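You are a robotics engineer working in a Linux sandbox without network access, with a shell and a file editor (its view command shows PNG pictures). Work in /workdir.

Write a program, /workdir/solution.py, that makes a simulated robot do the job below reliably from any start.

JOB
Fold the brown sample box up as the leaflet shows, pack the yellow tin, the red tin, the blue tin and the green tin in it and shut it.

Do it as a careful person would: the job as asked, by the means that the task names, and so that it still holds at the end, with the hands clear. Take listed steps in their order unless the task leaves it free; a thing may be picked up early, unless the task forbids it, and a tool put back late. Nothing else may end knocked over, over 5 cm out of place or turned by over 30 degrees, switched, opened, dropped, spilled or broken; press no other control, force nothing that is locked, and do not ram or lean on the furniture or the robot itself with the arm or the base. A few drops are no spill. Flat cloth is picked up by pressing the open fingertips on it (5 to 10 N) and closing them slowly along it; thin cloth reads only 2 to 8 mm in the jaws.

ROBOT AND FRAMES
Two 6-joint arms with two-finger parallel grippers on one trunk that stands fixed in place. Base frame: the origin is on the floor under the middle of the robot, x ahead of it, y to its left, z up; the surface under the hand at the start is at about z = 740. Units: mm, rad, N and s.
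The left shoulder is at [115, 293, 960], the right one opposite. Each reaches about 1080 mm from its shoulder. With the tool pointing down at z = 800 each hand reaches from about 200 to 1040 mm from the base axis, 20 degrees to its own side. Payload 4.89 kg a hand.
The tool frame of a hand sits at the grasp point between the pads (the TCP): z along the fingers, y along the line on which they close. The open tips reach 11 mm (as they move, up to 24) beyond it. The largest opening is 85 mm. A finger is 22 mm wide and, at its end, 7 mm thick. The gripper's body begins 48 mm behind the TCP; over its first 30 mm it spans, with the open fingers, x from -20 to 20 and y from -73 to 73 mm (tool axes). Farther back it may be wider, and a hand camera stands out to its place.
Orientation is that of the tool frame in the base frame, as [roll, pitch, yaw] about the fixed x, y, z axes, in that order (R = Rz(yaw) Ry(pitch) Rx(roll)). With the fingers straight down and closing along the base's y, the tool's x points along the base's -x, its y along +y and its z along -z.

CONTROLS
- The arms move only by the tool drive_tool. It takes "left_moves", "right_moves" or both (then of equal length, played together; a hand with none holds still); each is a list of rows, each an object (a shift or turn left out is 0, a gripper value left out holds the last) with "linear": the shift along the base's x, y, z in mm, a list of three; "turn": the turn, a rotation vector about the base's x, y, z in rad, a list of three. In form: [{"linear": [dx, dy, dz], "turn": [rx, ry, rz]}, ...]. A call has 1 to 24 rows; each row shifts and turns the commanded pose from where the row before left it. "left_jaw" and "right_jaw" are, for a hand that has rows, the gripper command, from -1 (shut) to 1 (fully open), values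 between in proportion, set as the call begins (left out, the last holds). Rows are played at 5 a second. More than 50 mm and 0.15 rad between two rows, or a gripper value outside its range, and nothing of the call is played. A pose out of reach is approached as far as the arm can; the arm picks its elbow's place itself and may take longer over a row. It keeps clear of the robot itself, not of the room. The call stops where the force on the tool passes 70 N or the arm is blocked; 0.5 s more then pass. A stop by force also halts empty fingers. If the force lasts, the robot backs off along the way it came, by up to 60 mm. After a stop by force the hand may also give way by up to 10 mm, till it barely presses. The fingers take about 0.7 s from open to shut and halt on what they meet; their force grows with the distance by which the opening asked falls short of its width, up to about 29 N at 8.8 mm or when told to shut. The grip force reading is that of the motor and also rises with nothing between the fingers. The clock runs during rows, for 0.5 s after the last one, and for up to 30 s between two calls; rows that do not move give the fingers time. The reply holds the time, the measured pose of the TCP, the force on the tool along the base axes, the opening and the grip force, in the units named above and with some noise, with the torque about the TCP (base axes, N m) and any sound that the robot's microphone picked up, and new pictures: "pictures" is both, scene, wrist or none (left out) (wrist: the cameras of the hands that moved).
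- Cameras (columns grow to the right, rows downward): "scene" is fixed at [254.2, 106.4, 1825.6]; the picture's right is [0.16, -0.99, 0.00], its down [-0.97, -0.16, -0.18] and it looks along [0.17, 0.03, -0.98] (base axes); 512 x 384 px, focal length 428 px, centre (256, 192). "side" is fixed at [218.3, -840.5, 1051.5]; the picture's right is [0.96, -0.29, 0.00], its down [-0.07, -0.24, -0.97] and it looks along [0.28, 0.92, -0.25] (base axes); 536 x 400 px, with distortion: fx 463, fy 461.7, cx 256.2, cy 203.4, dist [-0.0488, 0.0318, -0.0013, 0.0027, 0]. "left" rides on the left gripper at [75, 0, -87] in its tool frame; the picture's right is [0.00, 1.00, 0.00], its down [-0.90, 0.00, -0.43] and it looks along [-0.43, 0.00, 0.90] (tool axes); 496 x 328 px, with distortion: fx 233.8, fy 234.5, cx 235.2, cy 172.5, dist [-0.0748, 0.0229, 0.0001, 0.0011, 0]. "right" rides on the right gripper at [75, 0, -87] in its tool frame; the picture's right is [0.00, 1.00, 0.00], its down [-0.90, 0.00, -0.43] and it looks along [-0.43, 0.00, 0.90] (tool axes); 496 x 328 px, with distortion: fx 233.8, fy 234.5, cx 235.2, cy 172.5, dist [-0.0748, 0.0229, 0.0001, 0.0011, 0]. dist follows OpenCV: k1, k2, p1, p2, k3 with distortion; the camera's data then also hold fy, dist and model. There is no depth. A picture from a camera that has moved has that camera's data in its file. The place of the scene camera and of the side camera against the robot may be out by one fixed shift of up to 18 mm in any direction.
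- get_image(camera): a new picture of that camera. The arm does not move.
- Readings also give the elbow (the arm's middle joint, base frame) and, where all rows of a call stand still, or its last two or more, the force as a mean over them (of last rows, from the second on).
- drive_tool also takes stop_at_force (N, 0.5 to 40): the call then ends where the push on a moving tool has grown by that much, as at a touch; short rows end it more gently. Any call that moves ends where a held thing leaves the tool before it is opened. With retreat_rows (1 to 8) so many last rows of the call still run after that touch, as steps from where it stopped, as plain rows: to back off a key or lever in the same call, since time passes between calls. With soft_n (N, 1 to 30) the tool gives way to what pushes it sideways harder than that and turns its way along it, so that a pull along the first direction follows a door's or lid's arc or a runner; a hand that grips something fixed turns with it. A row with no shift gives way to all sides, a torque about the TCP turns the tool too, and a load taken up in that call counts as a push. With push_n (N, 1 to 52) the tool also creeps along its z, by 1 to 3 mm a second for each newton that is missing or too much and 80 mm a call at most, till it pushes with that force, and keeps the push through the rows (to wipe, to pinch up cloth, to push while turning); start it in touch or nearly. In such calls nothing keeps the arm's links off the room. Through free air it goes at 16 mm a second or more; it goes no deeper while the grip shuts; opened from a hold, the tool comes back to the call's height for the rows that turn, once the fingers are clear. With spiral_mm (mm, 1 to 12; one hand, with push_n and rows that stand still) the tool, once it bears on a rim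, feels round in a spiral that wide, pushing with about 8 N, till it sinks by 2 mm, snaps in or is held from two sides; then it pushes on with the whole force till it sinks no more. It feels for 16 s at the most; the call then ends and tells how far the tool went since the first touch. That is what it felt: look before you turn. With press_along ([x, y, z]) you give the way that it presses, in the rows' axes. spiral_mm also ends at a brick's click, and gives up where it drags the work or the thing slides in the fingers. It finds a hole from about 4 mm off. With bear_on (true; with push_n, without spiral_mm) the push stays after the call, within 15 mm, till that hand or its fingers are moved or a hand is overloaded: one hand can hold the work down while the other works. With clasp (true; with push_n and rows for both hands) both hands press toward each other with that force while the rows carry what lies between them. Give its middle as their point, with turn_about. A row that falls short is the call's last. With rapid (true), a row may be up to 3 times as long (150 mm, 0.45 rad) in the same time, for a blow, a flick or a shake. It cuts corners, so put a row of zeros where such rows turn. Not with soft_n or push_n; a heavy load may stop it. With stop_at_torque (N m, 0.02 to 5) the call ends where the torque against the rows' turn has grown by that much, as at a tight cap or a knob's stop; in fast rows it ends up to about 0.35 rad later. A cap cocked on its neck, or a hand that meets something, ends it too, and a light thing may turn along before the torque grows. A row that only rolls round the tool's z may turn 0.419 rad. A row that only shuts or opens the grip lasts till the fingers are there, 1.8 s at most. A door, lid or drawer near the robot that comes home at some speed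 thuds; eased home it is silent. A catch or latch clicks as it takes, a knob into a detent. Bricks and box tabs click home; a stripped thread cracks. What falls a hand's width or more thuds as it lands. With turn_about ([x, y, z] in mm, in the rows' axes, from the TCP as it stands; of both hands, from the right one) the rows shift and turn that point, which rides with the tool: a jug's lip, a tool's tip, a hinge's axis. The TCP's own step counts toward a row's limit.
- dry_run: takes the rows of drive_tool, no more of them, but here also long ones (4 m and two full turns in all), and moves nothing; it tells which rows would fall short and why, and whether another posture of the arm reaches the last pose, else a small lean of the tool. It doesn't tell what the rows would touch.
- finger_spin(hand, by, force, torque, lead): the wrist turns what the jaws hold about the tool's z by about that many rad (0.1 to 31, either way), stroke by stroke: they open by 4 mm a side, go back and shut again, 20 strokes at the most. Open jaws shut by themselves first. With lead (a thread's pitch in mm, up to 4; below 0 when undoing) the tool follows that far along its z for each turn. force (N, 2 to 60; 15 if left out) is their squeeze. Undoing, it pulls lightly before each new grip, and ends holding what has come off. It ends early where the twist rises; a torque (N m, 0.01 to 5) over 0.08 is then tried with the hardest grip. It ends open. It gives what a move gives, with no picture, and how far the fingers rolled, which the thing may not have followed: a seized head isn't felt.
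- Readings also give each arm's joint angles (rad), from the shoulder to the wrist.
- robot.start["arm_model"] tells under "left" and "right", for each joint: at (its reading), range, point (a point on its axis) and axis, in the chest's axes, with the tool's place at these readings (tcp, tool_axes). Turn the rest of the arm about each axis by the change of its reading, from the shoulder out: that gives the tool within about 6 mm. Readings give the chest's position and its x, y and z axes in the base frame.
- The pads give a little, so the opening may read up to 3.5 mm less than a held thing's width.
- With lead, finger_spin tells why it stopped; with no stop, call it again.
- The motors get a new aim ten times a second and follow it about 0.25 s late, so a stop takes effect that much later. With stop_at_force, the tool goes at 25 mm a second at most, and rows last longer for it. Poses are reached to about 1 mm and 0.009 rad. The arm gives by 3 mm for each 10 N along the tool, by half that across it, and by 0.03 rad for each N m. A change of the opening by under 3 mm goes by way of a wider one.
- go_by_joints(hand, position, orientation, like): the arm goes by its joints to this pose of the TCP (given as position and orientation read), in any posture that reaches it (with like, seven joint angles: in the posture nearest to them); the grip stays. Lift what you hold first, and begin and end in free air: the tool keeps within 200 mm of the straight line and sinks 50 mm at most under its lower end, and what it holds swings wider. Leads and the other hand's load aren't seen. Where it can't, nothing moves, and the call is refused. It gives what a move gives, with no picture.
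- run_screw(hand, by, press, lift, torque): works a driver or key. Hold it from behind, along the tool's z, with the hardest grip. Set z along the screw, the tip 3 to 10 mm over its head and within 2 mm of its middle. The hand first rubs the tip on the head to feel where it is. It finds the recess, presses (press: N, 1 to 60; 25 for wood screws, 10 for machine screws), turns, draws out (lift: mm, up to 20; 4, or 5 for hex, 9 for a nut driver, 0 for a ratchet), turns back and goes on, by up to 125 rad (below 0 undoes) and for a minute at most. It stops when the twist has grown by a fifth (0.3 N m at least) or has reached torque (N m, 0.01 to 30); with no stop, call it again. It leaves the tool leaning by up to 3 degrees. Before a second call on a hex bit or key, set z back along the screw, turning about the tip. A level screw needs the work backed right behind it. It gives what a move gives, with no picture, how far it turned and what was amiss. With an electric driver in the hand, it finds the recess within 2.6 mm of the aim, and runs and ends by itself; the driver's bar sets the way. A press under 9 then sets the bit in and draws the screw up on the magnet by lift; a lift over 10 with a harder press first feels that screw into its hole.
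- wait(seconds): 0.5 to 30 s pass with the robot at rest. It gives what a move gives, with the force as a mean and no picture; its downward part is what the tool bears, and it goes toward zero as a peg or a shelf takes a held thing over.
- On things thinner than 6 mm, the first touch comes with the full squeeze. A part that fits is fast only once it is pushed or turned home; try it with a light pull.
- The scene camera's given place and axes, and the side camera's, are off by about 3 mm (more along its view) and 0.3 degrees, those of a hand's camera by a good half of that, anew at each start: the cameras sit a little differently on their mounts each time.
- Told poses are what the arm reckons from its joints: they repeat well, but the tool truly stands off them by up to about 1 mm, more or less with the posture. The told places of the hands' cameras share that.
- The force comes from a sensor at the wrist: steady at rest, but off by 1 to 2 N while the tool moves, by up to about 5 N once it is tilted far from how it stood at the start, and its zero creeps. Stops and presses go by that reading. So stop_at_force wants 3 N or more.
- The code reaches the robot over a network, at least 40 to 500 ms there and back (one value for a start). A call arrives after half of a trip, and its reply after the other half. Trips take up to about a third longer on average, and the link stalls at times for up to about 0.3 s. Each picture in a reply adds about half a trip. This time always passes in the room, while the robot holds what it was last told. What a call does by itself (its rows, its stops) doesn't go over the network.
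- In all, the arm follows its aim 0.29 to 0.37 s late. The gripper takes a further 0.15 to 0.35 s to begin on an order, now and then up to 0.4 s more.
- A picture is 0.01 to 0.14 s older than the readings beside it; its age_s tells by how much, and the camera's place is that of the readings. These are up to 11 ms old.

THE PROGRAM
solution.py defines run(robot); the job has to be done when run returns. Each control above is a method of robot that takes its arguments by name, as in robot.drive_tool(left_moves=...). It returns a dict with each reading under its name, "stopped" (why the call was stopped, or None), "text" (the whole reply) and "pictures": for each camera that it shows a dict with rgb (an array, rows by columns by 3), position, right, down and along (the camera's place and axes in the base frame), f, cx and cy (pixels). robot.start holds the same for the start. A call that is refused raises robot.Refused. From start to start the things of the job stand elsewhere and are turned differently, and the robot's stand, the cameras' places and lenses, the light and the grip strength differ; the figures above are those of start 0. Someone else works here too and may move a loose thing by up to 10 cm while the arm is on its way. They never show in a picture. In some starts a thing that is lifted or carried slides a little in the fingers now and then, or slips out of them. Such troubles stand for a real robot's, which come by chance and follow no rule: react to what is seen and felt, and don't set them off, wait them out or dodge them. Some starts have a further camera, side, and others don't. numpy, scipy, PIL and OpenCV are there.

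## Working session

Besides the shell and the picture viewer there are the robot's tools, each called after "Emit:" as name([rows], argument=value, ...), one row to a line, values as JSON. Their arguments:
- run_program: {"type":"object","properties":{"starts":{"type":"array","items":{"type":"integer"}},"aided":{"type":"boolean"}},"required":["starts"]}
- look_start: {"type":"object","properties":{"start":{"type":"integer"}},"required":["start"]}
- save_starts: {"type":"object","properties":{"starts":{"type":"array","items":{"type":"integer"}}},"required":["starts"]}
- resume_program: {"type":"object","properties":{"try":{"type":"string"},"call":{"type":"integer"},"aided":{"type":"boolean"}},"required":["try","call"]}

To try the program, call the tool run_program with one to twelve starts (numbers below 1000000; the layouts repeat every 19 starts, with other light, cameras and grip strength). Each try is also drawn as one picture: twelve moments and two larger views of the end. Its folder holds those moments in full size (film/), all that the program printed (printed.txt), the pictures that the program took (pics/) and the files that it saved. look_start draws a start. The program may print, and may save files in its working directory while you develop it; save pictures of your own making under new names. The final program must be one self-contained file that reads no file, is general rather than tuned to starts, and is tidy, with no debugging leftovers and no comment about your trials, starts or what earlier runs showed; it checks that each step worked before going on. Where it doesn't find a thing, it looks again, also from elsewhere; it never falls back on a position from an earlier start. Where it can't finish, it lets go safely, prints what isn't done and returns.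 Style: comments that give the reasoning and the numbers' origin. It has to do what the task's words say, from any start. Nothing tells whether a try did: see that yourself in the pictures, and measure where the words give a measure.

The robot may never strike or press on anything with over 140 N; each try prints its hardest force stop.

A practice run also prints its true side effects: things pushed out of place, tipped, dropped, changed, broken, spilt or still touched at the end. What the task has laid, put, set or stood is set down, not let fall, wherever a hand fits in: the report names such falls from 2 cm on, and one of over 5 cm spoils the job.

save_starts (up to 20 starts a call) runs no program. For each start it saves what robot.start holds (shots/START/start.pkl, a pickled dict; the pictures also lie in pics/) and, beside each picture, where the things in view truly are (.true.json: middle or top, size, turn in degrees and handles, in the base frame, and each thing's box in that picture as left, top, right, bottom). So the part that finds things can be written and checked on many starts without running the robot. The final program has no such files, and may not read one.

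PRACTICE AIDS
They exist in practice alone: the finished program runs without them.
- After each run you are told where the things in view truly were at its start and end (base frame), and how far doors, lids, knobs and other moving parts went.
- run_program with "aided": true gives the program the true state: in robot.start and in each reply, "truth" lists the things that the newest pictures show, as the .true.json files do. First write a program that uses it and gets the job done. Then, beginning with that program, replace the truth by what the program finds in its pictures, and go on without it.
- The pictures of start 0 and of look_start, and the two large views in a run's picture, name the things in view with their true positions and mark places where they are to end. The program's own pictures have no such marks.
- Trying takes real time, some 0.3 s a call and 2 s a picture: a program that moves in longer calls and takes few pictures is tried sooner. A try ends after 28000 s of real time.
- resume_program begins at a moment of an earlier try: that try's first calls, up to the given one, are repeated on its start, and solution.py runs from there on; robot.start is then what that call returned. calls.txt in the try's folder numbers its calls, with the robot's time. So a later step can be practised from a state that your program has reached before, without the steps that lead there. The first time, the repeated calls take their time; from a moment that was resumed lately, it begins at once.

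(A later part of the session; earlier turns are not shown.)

View /workdir/v/a.png

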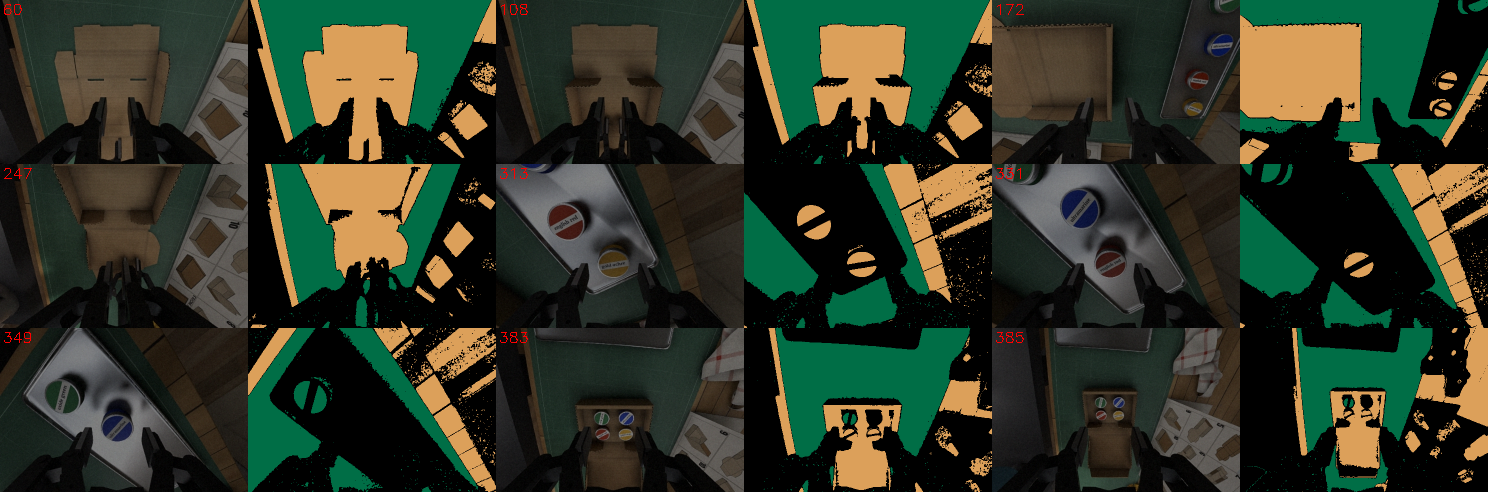

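```bash
cd /workdir && cmp solution.py final_run45.py && wc solution.py && cat sol/b_vision.py
```

```text
 1325  8749 69291 solution.py


# ---------------------------------------------------------------- pictures

class Picture:
    """A picture with its camera, and with how card-like or mat-like each pixel is."""

    def __init__(self, data, name, mount=(0, 0, 0)):
        self.name = name
        self.data = data
        self.axes = np.array([data['right'], data['down'], data['along']], float)
        self.place = np.array(data['position'], float) + np.asarray(mount) @ self.axes
        self.rgb = cv2.GaussianBlur(np.asarray(data['rgb'], np.float32), (0, 0), 0.7)
        red, green, blue = np.moveaxis(self.rgb, 2, 0)
        self.redness = red - green  # changes in proportion across an edge, so it places the edge
        # Ratios do not depend on the light's strength, and taken against the mat's own not on its colour either.
        # Red to green is then 0.14 for grey things and 0.21 for card; red to blue is 0.1 and 0.26, less in glare.
        # The tests on blue keep the arms' light blue caps out of the mat.
        greenish = (self.redness < -0.03 * (red + green + 20)) & (blue - green < -0.4 * self.redness) & (blue < 235)
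        to_green, to_blue = [(red - other) / (red + other + 20) for other in (green, blue)]
        to_green -= np.median(np.append(to_green[greenish], -0.13))
        to_blue -= np.median(np.append(to_blue[greenish], -0.04))
        brightness = self.rgb.mean(2)
        self.mat = (to_green < 0.075) & (to_blue > -0.07) & (blue < 235)
        self.card = (to_green > 0.12) & (to_blue > 0.215 - brightness / 2500) & (brightness > 26)
        self.likeness = self.card.astype(np.float32) - self.mat

    def pixels(self, points, mount=(0, 0, 0)):
        """Where base-frame points show, as array indices (column, row); far outside if out of view."""
        local = (points - self.place) @ self.axes.T - mount
        depth = np.maximum(local[..., 2], 1.0)
        x, y = local[..., 0] / depth, local[..., 1] / depth
        r2 = x * x + y * y
        k1, k2, p1, p2, k3 = self.data.get('dist', np.zeros(5))
        within = np.minimum(r2, 2.5)  # the lens model holds within the picture alone
        gain = 1 + within * (k1 + within * (k2 + within * k3)) + 2 * (p1 * y + p2 * x) * (r2 < 2.5)
        u = self.data['f'] * (x * gain + p2 * within) + self.data['cx']
        v = self.data.get('fy', self.data['f']) * (y * gain + p1 * within) + self.data['cy']
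        return np.clip(np.stack([u, v], -1) - 0.5, -3000, 3000)

    def top_view(self, image, middle, half, cell, z=0.0):
        """The image laid on the level plane z above the mat: rows run along x, columns along y."""
        steps = [np.arange(-(h // cell), h // cell + 1) * cell for h in np.broadcast_to(half, 2)]
        x, y = np.meshgrid(middle[0] + steps[0], middle[1] + steps[1], indexing='ij')
        return sample(image, self.pixels(np.stack([x, y, np.full(x.shape, TABLE + z)], -1)))


def sample(image, pixels):
    """The image's values at a 2-D array of pixels; 0 outside it."""
    return cv2.remap(image.astype(np.float32), pixels.astype(np.float32), None, cv2.INTER_LINEAR)


def fill(size, polygons):
    mask = np.zeros(size, np.uint8)
    for corners in polygons:
        cv2.fillConvexPoly(mask, cv2.convexHull(np.round(corners * 16).astype(np.int32)), 1, shift=4)
    return mask


def search_box(picture, shape, guess, reach, turns, cell=4):
    """The frame near the guess in which the box's outline has card inside and mat round it."""
    half = 340  # the flat blank reaches 293 from its origin
    view = picture.top_view(picture.likeness, guess.origin, reach + half, cell)
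    size = 2 * (half // cell) + 1
    best = (-np.inf, guess)
    for angle in guess.angle + np.asarray(turns):
        shadows = []
        for corners in shape:  # raised panels hide the part of the mat that lies behind them
            ray = Frame(guess.x, guess.y, angle).out(corners) - picture.place
            on_mat = picture.place + ray * (TABLE - picture.place[2]) / np.minimum(ray[:, 2:], -30)
            shadows.append((on_mat - guess.origin)[:, 1::-1] / cell + size // 2)
        inside = fill((size, size), shadows)
        ring = cv2.dilate(inside, np.ones((9, 9))) - inside
        rim = inside - cv2.erode(inside, np.ones((9, 9)))
        score = cv2.matchTemplate(view, (0.15 * inside + rim - 1.15 * ring).astype(np.float32), cv2.TM_CCORR)
        i, j = np.unravel_index(score.argmax(), score.shape)
        if score[i, j] > best[0]:
            best = (score[i, j], Frame(guess.x + (i - score.shape[0] // 2) * cell,
                                       guess.y + (j - score.shape[1] // 2) * cell, angle))
    return best[1]


def search_fold(pictures, frame, folds, tipped, name):
    """The angle of one crease at which the box's outline agrees best with the pictures."""
    def agreement(angle):
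        shape = card_shape({**folds, name: angle}, tipped)
        return sum(p.likeness[fill(p.mat.shape, [p.pixels(frame.out(c)) for c in shape]) > 0].sum() for p in pictures)

    # Of angles that look alike, as when the panel shows against other card, the expected one is kept.
    expected = folds.get(name, 0.0)
    return max(expected + np.arange(-120, 61, 5.0), key=lambda a: agreement(a) - 4 * abs(a - expected) if a > -25 else -np.inf)


def outline_edges(picture, frame, shape, width):
    """Points of the box's outline and the card's edge found within width pixels of each.

    Gives each point as two corners (indices) and a share between them, its outward direction in
    the picture and the edge's pixel; last comes the number of points that the picture can judge.
    """
    pixels = [picture.pixels(frame.out(corners)) for corners in shape]
    covered = fill(picture.mat.shape, pixels)
    first, second, share, start = [], [], [], 0
    for corners in pixels:
        hull = cv2.convexHull(corners.astype(np.float32), clockwise=False, returnPoints=False)[:, 0]
        for a, b in zip(hull, np.roll(hull, -1)):
            count = int(min(np.linalg.norm(corners[b] - corners[a]), 400) / 4)
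            first += [start + a] * count
            second += [start + b] * count
            share += list((np.arange(count) + 0.5) / max(count, 1))
        start += len(corners)
    first, second, share = np.array(first, int), np.array(second, int), np.array(share)[:, None]
    corners, pixels = frame.out(np.vstack(shape)), np.vstack(pixels)
    at = picture.pixels(corners[first] * (1 - share) + corners[second] * share)
    along = pixels[second] - pixels[first]
    outward = along[:, ::-1] * [1, -1] / np.linalg.norm(along, axis=1, keepdims=True)

    steps = np.arange(-width - 3, width + 3.1, 0.5)
    line = at[:, None] + outward[:, None] * steps[:, None]
    height, breadth = covered.shape
    in_view = ((at > 4) & (at < [breadth - 5, height - 5])).all(1)
    exposed = in_view & (sample(covered, line[:, (steps > 1.9) & (steps < 5.1)]).max(1) < 0.3)
    redness, likeness = sample(picture.redness, line), sample(picture.likeness, line)
    # An edge has card 3 pixels inside and mat 3 pixels outside; it lies where the redness falls fastest.
    fall = (redness[:, 4:-8] - redness[:, 8:-4]) * ((likeness[:, :-12] > 0.5) & (likeness[:, 12:] < -0.5))
    peak = (fall * (1 - 0.3 * np.abs(steps[6:-6]) / width)).argmax(1)
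    weight = np.maximum(fall - 0.5 * fall.max(1, keepdims=True), 0) * (np.abs(np.arange(fall.shape[1]) - peak[:, None]) < 5)
    found = exposed & (weight.sum(1) > 0)
    offset = (weight @ steps[6:-6]) / (weight.sum(1) + 1e-9)
    # Mat inside the outline speaks against it. Card outside it says little, as wood has the same colour.
    inside, outside = likeness[:, np.abs(np.abs(steps) - 3) < 0.1].T
    counts = exposed * np.maximum(found | (inside < -0.5), 0.25 * (np.minimum(inside, outside) > 0.5))
    edge = at + outward * offset[:, None]
    return first[found], second[found], share[found], outward[found], edge[found], counts.sum()


class Fit:
    """The box's frame, the named crease angles and the named cameras' shifts that suit the pictures best."""

    def __init__(self, pictures, frame, folds, tipped=False, creases=(), cameras=()):
        self.creases, self.cameras, self.tipped = list(creases), list(cameras), tipped
        self.folds = dict(folds)
        start = np.array([frame.x, frame.y, frame.angle] + [folds.get(c, 0.0) for c in creases] + [0.0] * 3 * len(cameras))
        # What the pictures leave open stays as it was thought to be. A hand camera sits within about
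        # 2 mm of its told place, the scene camera within 18.
        spread = np.array([30, 30, 10] + [20] * len(creases) + [12 if c == 'scene' else 2 for c in cameras for _ in 'xyz'], float)
        values = start.copy()
        for width in (14, 8, 5, 3, 3):  # pixels; the band in which edges are sought narrows as the fit settles
            shape = self.take(values)
            edges = [outline_edges(picture, self.frame, shape, width) for picture in pictures]
            for _ in range(2):
                misses = self.misses(values, pictures, edges)
                slopes = np.array([self.misses(values + d, pictures, edges) - misses
                                   for d in 0.1 * np.eye(len(values))]).T / 0.1
                weight = 1 / (1 + (misses / (width / 4)) ** 2) ** 2
                normal = slopes.T @ (slopes * weight[:, None]) + np.diag(spread ** -2)
                values = values - np.linalg.solve(normal, slopes.T @ (weight * misses) + (values - start) / spread ** 2)
        self.hits = int((np.abs(self.misses(values, pictures, edges)) < 2).sum())
        self.share = self.hits / max(sum(e[-1] for e in edges), 1)
        doubt = np.sqrt(np.diag(np.linalg.inv(normal))[:2])  # of the place, for an error of one pixel at each point
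        self.sharp = self.hits > 40 and doubt.max() < 1.0

    def good(self, expected):
        """A box that seems to have left its expected frame needs the better proof."""
        return self.sharp and self.share > (0.6 if self.frame.gap(expected) < 12 else 0.75)

    def take(self, values):
        self.frame = Frame(*values[:3])
        self.folds.update(zip(self.creases, values[3:]))
        self.mounts = dict(zip(self.cameras, values[3 + len(self.creases):].reshape(-1, 3)))
        return card_shape(self.folds, self.tipped)

    def misses(self, values, pictures, edges):
        corners = np.vstack(self.take(values))
        corners = self.frame.out(corners)
        misses = []
        for picture, (first, second, share, outward, edge, _) in zip(pictures, edges):
            mount = self.mounts.get(picture.name, np.zeros(3))
            at = picture.pixels(corners[first] * (1 - share) + corners[second] * share, mount)
            misses.append(((at - edge) * outward).sum(1))
        return np.concatenate(misses)
```

```bash
cd /workdir && cat sol/c_things.py
```

```text
# Each lid's hue and its spread, in the order of packing. The yellow runs from ochre in shade to lemon in glare.
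TIN_HUES = {'yellow': (50, 18), 'red': (4, 16), 'blue': (228, 25), 'green': (135, 45)}
TIN_TOP = 23.0  # a tin is 20 high and stands on the tray (4), in the box (2.6) or on the mat
TIN_CELL = 1.5  # of the top views in which tins are sought


def match_lid(view, radius):
    """How well a top view correlates, within the radius round each place, with a tin's lid at its best turn.

    The lid is a coloured disc of radius 18 with a white stripe 11 wide across it.
    """
    x, y = np.mgrid[-15:16, -15:16] * TIN_CELL
    window = np.hypot(x, y) < radius

    def mean(image, weight=1):
        return cv2.matchTemplate(image, (weight * window / window.sum()).astype(np.float32), cv2.TM_CCORR)

    disc = 1.0 * (np.hypot(x, y) < 17.7)
    lids = [cv2.GaussianBlur(disc * (np.abs(x * cos(a) + y * sin(a)) > 5.5), (0, 0), 1) for a in range(0, 180, 15)]
    best = np.max([mean(view, (lid - lid[window].mean()) / lid[window].std()) for lid in lids], 0)
    return best / np.sqrt(np.abs(mean(view ** 2) - mean(view) ** 2) + 5e-5)


def find_tin(picture, colour, middle, half, top=TIN_TOP):
    """The best match for a tin's lid near middle, as (score, place in the base frame); 1 is a perfect score."""
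    hue, saturation, value = np.moveaxis(cv2.cvtColor(picture.rgb / 255, cv2.COLOR_RGB2HSV), 2, 0)
    wanted, spread = TIN_HUES[colour]
    strength = saturation * np.clip(1.5 - np.abs(wrap(hue - wanted)) / spread, 0, 1) * (value > 0.15)
    view, vivid = (picture.top_view(image, middle, half, TIN_CELL, top) for image in (strength, (strength * value) ** 1.5))
    # Within its metal rim a lid looks the same on any ground, even on its own hue. From afar the rim
    # is lost, and the lid shows by being more vivid than the ground.
    scores = (match_lid(view, 20.5) + match_lid(vivid, 26)) / 2
    scores *= np.clip(cv2.blur(view, (21, 21))[15:-15, 15:-15] / 0.12, 0, 1)  # a faint tint is no tin
    index = np.array(np.unravel_index(scores.argmax(), scores.shape))
    return scores.max(), np.array([*(middle[:2] + (index - np.array(scores.shape) // 2) * TIN_CELL), TABLE])


class Mat:
    """How far each place on the mat is from its edge and from other things than the box."""

    MIDDLE, HALF, CELL = np.array([500.0, -150.0]), np.array([400, 650]), 5

    def __init__(self, pictures, frame, shape):
        green = np.any([p.top_view(p.mat, self.MIDDLE, self.HALF, self.CELL) > 0.5 for p in pictures], 0).astype(np.uint8)
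        green = cv2.morphologyEx(green, cv2.MORPH_OPEN, np.ones((2, 2)))
        box = cv2.dilate(fill(green.shape, [self.cells(frame.out(c))[:, ::-1] for c in shape]), np.ones((5, 5)))
        # Closing bridges the lines printed on the mat; the hull cuts off where the box overhangs its edge.
        joined = cv2.morphologyEx(green | box, cv2.MORPH_CLOSE, np.ones((4, 4)))
        parts = cv2.connectedComponents(cv2.morphologyEx(joined, cv2.MORPH_OPEN, np.ones((5, 5))))[1]
        free = (parts == parts[tuple(self.cells(frame.origin).astype(int))]).astype(np.uint8)
        free &= fill(free.shape, [np.argwhere(free & green)[:, ::-1]])
        inward, outward = (cv2.distanceTransform(part, cv2.DIST_L2, 5) for part in (free, 1 - free))
        self.distance = self.CELL * (inward - outward)
        self.widest = self.MIDDLE - self.HALF + self.CELL * np.argwhere(self.distance > self.distance.max() - 8).mean(0)

    def cells(self, points):
        return (points[..., :2] - self.MIDDLE + self.HALF) / self.CELL

    def room(self, points):
        """The distance at base-frame points; below 0 off the free mat."""
        cells = np.clip(np.round(self.cells(points)).astype(int), 0, np.array(self.distance.shape) - 1)
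        return self.distance[cells[..., 0], cells[..., 1]]
```

```bash
cd /workdir && cat sol/a_base.py sol/d_hands.py
```

```text
"""Fold the sample box as its leaflet shows, pack the four tins and shut the lid.

One hand holds the card while the other folds. The box is found, and each fold is checked, by
fitting a hinged model of the card to its outline against the green mat. Lengths are in mm and
angles in degrees. The box frame has its origin on the mat under the middle of the box's floor,
X across the sides, Y toward the front wall and z up.
"""
import cv2
import numpy as np
from scipy.spatial.transform import Rotation

TABLE = 740.0  # height of the mat in the base frame
UP = np.array([0.0, 0.0, 1.0])
DOWN = np.diag([-1.0, 1.0, -1.0])  # tool at yaw 0: fingers down, closing along y, camera toward -x


class Trouble(Exception):
    """A step did not work."""


class Lost(Trouble):
    """The box is not where it was."""


def turn(axis, degrees):
    return Rotation.from_rotvec(np.radians(degrees) * np.asarray(axis, float)).as_matrix()


def rx(degrees):
    return turn([1, 0, 0], degrees)


def rz(degrees):
    return turn(UP, degrees)


def cos(degrees):
    return np.cos(np.radians(degrees))


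def sin(degrees):
    return np.sin(np.radians(degrees))


def heading(vector):
    return np.degrees(np.arctan2(vector[1], vector[0]))


def wrap(degrees, middle=0.0):
    return (degrees - middle + 180) % 360 - 180 + middle


class Frame:
    """A place and a turn on the mat."""

    def __init__(self, x, y, angle):
        self.x, self.y, self.angle = float(x), float(y), float(wrap(angle))
        self.origin = np.array([x, y, TABLE], float)
        self.axes = rz(angle)

    def out(self, points):
        return self.origin + np.asarray(points, float) @ self.axes.T

    def into(self, points):
        return (np.asarray(points, float) - self.origin) @ self.axes

    def shifted(self, dx, dy):
        return Frame(*self.out([dx, dy, 0])[:2], self.angle)

    def gap(self, other):
        """How far a point of the box is displaced between the two frames, at the most."""
        return np.hypot(self.x - other.x, self.y - other.y) + 150 * abs(sin(wrap(self.angle - other.angle) / 2)) * 2


BASE = Frame(0, 0, 0)


# ---------------------------------------------------------------- the card

CARD = 2.6  # thickness; the creases lie in the card's middle plane


def mirrored(half):
    return half + [(-x, y) for x, y in reversed(half)]


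def card_panels():
    """name: (parent, point on the crease, direction away from it, convex outline), as measured on the flat blank."""
    panels = {
        'floor': (None, None, None, mirrored([(86.5, -69), (86.5, 69)])),
        'front wall': ('floor', (0, 69), (0, 1), mirrored([(86.5, 69), (86.5, 117.4)])),
        'wall top': ('front wall', (0, 117.4), (0, 1), mirrored([(83, 117.4), (83, 124)])),
        'inner wall': ('wall top', (0, 124), (0, 1), mirrored([(83, 124), (80, 170)])),
        'back wall': ('floor', (0, -69), (0, -1), mirrored([(86.5, -117), (86.5, -69)])),
        'lid': ('back wall', (0, -117), (0, -1), mirrored([(82, -245), (82, -117)])),
        'flap': ('lid', (0, -245), (0, -1), mirrored([(66, -285), (77, -245)])),
    }
    for s in (1, -1):
        for name, parent, point, out, outline in [
            ('side', 'floor', (86.5, 0), (1, 0), [(86.5, -66), (134.5, -66), (134.5, 66), (86.5, 66)]),
            ('front ear', ('side', s), (0, 66), (0, 1), [(89, 66), (132, 66), (132, 107), (121, 126), (89, 126)]),
            ('back ear', ('side', s), (0, -66), (0, -1), [(89, -66), (132, -66), (132, -101), (121, -121), (89, -121)]),
            ('tab', 'inner wall', (0, 170), (0, 1), [(29, 170), (66, 170), (63, 173.5), (32, 173.5)]),
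            ('wing', 'lid', (82, 0), (1, 0), [(82, -124), (93, -127), (104, -135), (114, -149), (121.5, -167),
                                               (121.5, -223), (82, -238)]),
        ]:
            panels[name, s] = (parent, (s * point[0], point[1]), (s * out[0], out[1]), [(s * x, y) for x, y in outline])
    return panels


PANELS = card_panels()
BACK_CREASE = np.array([0, -69, CARD / 2])


def card_shape(folds, tipped=False):
    """The corners of both faces of each panel in the box frame, for the given crease angles.

    A tipped box lies on its back wall and lid, with the floor raised about its back crease.
    """
    placed, shape = {}, []
    for name, (parent, point, out, outline) in PANELS.items():
        if parent is None:
            axes = rx(folds['back wall'] if tipped else 0.0)
            shift = BACK_CREASE - axes @ BACK_CREASE
        else:
            point = np.array([*point, CARD / 2])
            fold = turn([out[1], -out[0], 0], folds.get(name, 0.0))
            axes, shift = placed[parent]
            axes, shift = axes @ fold, shift + axes @ (point - fold @ point)
        placed[name] = axes, shift
        shape.append(np.array([(x, y, z) for z in (0, CARD) for x, y in outline]) @ axes.T + shift)
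    return shape


# ---------------------------------------------------------------- the hands

def tool(yaw=0.0, lean=0.0):
    """Fingers down, turned by yaw, with the wrist leaning toward +Y.

    At yaw 0 the jaws close along Y and the camera is toward -X; at yaw -90 the camera is toward +Y.
    """
    return rx(-lean) @ rz(yaw) @ DOWN


def tip_reach(width):
    """How far the fingertips reach past the TCP: they swing on 57 mm links, from 11 mm when open to 24 when shut."""
    return 24 - 57.15 + np.sqrt(57.15 ** 2 - (width / 2 - 5.5) ** 2)


class Arms:
    """Both hands and the robot's last reply. Paths and readings are in the frame self.box."""

    def __init__(self, robot):
        self.robot, self.reply, self.box = robot, robot.start, BASE
        self.clicks = 0  # heard so far; only the inner wall's two tabs click
        self.left, self.right = Hand(self, 'left', 1), Hand(self, 'right', -1)

    def other(self, hand):
        return self.right if hand is self.left else self.left

    def drive(self, paths, step=45.0, rest=0, **options):
        """Plays each hand's poses, in rows of at most step mm, then rest still rows. Tells whether a touch ended it."""
        paths = {hand: hand.in_rows(path, step) for hand, path in paths.items()}
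        count = max(len(path) for path in paths.values()) + rest
        paths = {hand: path + path[-1:] * (count - len(path)) for hand, path in paths.items()}
        for first in range(0, count, 24):
            call = {}
            for hand, path in paths.items():
                call[hand.name + '_moves'] = [hand.row_to(pose) for pose in path[first:first + 24]]
                call[hand.name + '_jaw'] = hand.jaw / 42.5 - 1
            self.note(self.robot.drive_tool(**call, **options))
            stopped = self.reply['stopped'] or ('out of reach' if 'out of reach' in self.reply['text'] else None)
            if not stopped:
                continue
            for hand in paths:
                hand.sync()
            if 'held thing left' in stopped:  # card that both fingers touched has sprung away: go on from here
                gaps = [max(hand.rows_apart(hand.pose, path[k], step) for hand, path in paths.items())
                        for k in range(first, min(first + 24, count))]
                nearest = first + int(np.argmin(gaps))
                return self.drive({hand: path[nearest:] for hand, path in paths.items()}, step, **options)
            if 'stop_at_force' in options and 'limit' not in stopped and stopped != 'out of reach':
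                return True
            raise Trouble(stopped)
        return False

    def wait(self, seconds):
        self.note(self.robot.wait(seconds=seconds))

    def note(self, reply):
        self.reply = reply
        self.clicks += reply['text'].count('click')


class Hand:
    """One arm. A point is (place of the fingertips, tool axes); a pose is the same for the TCP in the base frame."""

    def __init__(self, arms, name, side):
        self.arms, self.name, self.side = arms, name, side
        self.foot = np.array(arms.reply['arm_model'][name]['point'][0][:2])  # the arm's upright first axis
        self.jaw = self.width = min(self.read('width'), 85.0)  # the opening asked for, and the one the fingers have
        self.zero = np.zeros(3)
        self.pressing = None  # the spot on which the hand holds the box down
        self.sync()

    def read(self, what):
        return self.arms.reply[f'{self.name}_{what}']

    def sync(self):
        """Takes the measured pose for the commanded one."""
        self.pose = np.array(self.read('position'), float), Rotation.from_euler('xyz', self.read('orientation')).as_matrix()

    def tip(self):
        along = Rotation.from_euler('xyz', self.read('orientation')).as_matrix()[:, 2]
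        return self.arms.box.into(self.read('position') + along * tip_reach(self.read('width')))

    def force(self):
        return (self.read('ft_force') - self.zero) @ self.arms.box.axes

    def tare(self):
        self.zero = np.array(self.read('ft_force'))

    def reach(self, points):
        """How far base-frame points lie within the ring, 330 to 870 mm from its foot, where the upright tool works well."""
        radius = np.linalg.norm(points[..., :2] - self.foot, axis=-1)
        return np.minimum(radius - 330, 870 - radius)

    def mid_yaw(self, place):
        """The yaw at which the last joint is in the middle of its +-175 degrees; the wrist is 133 off the arm's plane."""
        out = place[:2] - self.foot
        return heading(out) + self.side * np.degrees(np.arcsin(min(133 / np.linalg.norm(out), 1)))

    def possible_yaw(self, yaw, tip):
        """The yaw nearest to the given one that the last joint allows there, with 7 degrees to spare."""
        middle = self.mid_yaw(self.arms.box.out(tip)) - self.arms.box.angle
        return middle + np.clip(wrap(yaw - middle), -168, 168)

    @staticmethod
    def rows_apart(a, b, step):
        """How many rows lie between two poses; a row may shift by 50 mm and turn by 0.15 rad."""
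        return max(np.linalg.norm(b[0] - a[0]) / step, Rotation.from_matrix(b[1] @ a[1].T).magnitude() / 0.145)

    def in_rows(self, path, step):
        poses = []
        for a, b in zip([self.pose] + path, path):
            count = max(int(np.ceil(self.rows_apart(a, b, step) - 1e-6)), 1)
            swing = Rotation.from_matrix(b[1] @ a[1].T).as_rotvec()
            poses += [(a[0] + (b[0] - a[0]) * share, Rotation.from_rotvec(swing * share).as_matrix() @ a[1])
                      for share in np.arange(1, count + 1) / count]
        return poses

    def row_to(self, pose):
        row = {'linear': np.round(pose[0] - self.pose[0], 4).tolist(),
               'turn': np.round(Rotation.from_matrix(pose[1] @ self.pose[1].T).as_rotvec(), 6).tolist()}
        self.pose = pose
        return row

    def poses(self, points, corner=(0, 0), frame=None, width=None):
        """corner is the spot of the fingertips, in the tool's x and y, that goes through the points."""
        frame = frame or self.arms.box
        return [(frame.out(tip - axes @ [*corner, tip_reach(width or self.width)]), frame.axes @ axes) for tip, axes in points]

    def move(self, points, width=None, **options):
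        if width is not None:
            self.jaw = self.width = width
        return self.arms.drive({self: self.poses(points)}, **options)

    def shift(self, x=0.0, y=0.0, z=0.0, **options):
        return self.arms.drive({self: [(self.pose[0] + self.arms.box.axes @ [x, y, z], self.pose[1])]}, **options)

    def open(self, width):
        self.jaw = self.width = width
        self.shift(rest=4)

    def pinch(self, least, most, what):
        """Shuts the jaws and checks that they hold something of the right thickness."""
        self.jaw = 0.0
        self.shift(rest=5)
        self.check_grip(least, most, what)
        self.width = self.read('width')

    def check_grip(self, least, most, what):
        if not least <= self.read('width') <= most:
            raise Trouble(f"the {self.name} hand does not hold the {what}: its jaws read {self.read('width')} mm")

    def route(self, tip, axes, over, frame=None):
        """Poses up to the height over, across and down to the point, turning the way that the last joint allows."""
        ends = []
        for place, turned in (self.pose, *self.poses([(tip, axes)], frame=frame)):
            tip = place + turned[:, 2] * tip_reach(self.width)
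            across = np.cross(-UP, turned[:, 2])
            lean = across / max(np.linalg.norm(across), 1e-9) * np.arccos(np.clip(-turned[2, 2], -1, 1))
            yaw = heading((Rotation.from_rotvec(-lean).as_matrix() @ turned @ DOWN)[:, 0])
            ends.append(np.array([*tip, *lean, wrap(yaw, self.mid_yaw(place - 220 * turned[:, 2]))]))
        high = [np.array([*end[:2], max(end[2], TABLE + over), *end[3:]]) for end in ends]
        way = high[1] - high[0]
        count = 1 + int(max(np.linalg.norm(way[:3]) / 44, np.linalg.norm(way[3:] * [1, 1, 1, np.pi / 180]) / 0.14))
        stations = list(np.linspace(*high, count + 1)) + ends[1:]
        points = [(s[:3] - BASE.origin, Rotation.from_rotvec(s[3:6]).as_matrix() @ tool(s[6])) for s in stations]
        return self.poses(points, frame=BASE)

    def travel(self, tip, axes, over, width=None, frame=None):
        self.lift_off()
        if width is not None:
            self.jaw = self.width = width
        self.arms.drive({self: self.route(tip, axes, over, frame)}, rest=1)
        self.sync()

    def touch(self, depth, what, step=1.5):
        """Comes down slowly till the fingers, or what they hold, bear on something."""
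        self.tare()
        if not self.shift(z=-depth, step=step, stop_at_force=5):
            raise Trouble(f'the {self.name} hand does not feel the {what}')

    def press(self, spot, force):
        """Keeps pressing on what lies just under the fingers."""
        self.touch(18, 'card')
        self.pressing = spot
        self.shift(rest=3, push_n=force, bear_on=True, press_along=[0, 0, -1])
        self.sync()

    def lift_off(self):
        """Ends a press. The commanded pose lies some 10 mm under the measured one then, by the arm's give."""
        if self.pressing:
            self.pressing = None
            self.shift(z=24, step=8, rest=1)
            self.sync()


class Flap:
    """A panel that lies flat on the mat and is folded up by the narrow side of the fingertips.

    crease is the point of the crease where the work is done, out the direction to the free edge.
    """

    def __init__(self, hand, crease, out, length, axes):
        self.hand, self.length, self.axes = hand, length, axes
        self.crease, self.out = np.array([*crease, 0.0]), np.array([*out, 0.0])

    def point(self, u, z):
        """The fingers' side (11 from their middle) at u from the crease."""
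        return self.crease + self.out * (11 + u) + z * UP, self.axes

    def round_crease(self, radius, angle):
        """The fingers' corner against the panel's underside, which is half the card's thickness off the crease."""
        return self.point(radius * cos(angle) + CARD / 2 * sin(angle), radius * sin(angle) + CARD / 2 * (1 - cos(angle)))

    def push(self):
        return self.hand.force() @ self.out

    def pry(self, start, angle):
        """Lifts the free edge from the start angle by friction: the fingers press on it toward the crease and swing up."""
        hand = self.hand
        start = start if start > 6 else 0
        hand.move([self.point(self.length + 8, z) for z in (12, 6, 4)], step=25, rest=2)
        hand.tare()
        if not hand.shift(z=-8, step=0.6, stop_at_force=3):
            raise Trouble('no mat beside the edge to be lifted')
        self.crease[2] = hand.tip()[2]
        if self.crease[2] > 2.2:
            raise Trouble('the fingers came down on the card, not beside it')
        hand.shift(z=1)
        # The tips skim 0.3 over the mat: pressed on it they would stick. A fresh crease takes 4 N at the edge,
        # and the fingers' friction is about 0.5, so they must press with over 8 N. The arm gives 0.4 mm a newton.
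        edge = self.length * cos(start)
        u = edge - 3
        hand.move([self.point(self.length + 4, 0.3), self.point(u, 0.3)], step=3, rest=2)
        while self.push() < 10.5:
            u -= max(0.8, (12 - self.push()) / 2.5)
            if u < edge - 15:
                raise Trouble('the edge to be lifted is not there')
            hand.move([self.point(u, 0.3)], rest=2)
        edge = (hand.tip() - self.crease) @ self.out - 11
        radius, self.length = min(u, edge - 4.5) / cos(start), edge / cos(start)

        def swing(angles):
            """Tells whether the edge still bears on the fingers."""
            arc = [self.round_crease(radius, a) for a in angles]
            hand.move([(tip - radius * sin(start) * UP, axes) for tip, axes in arc], rest=2)
            return np.linalg.norm(hand.force()) > 2.5

        reached = start + 28
        lifted = swing(start + np.array([2, 6, 12, 20, 28]))
        if lifted and angle > reached + 8:
            lifted, reached = swing(np.linspace(reached + 8, angle, 4)), angle
        clear = self.length + 6
        way_back = [self.point(clear * cos(a), clear * sin(a)) for a in np.linspace(reached, 10, 4)]
        hand.move(way_back + [self.point(clear, 3)], step=15)
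        if not lifted:
            raise Trouble('the edge slipped off the fingers')

    def fold(self, angle, radius, seconds, along):
        """Goes under the lifted panel, along mm farther in Y, pushes it over to the angle and holds it there."""
        self.crease[1] += along
        length = self.length
        self.hand.move([self.point(length + 6, 3)], step=25)
        self.hand.move([self.point(length * u, z) for u, z in ((0.88, 3), (0.72, 0.3 * length), (0.5, 0.48 * length))], step=6)
        self.hand.move([self.round_crease(radius, a) for a in [*range(90, angle, 10), angle]], step=8)
        self.hand.arms.wait(seconds)
        self.hand.move([self.round_crease(radius, a) for a in range(angle - 10, 99, -15)] + [self.point(5, length + 20)], step=14)
```

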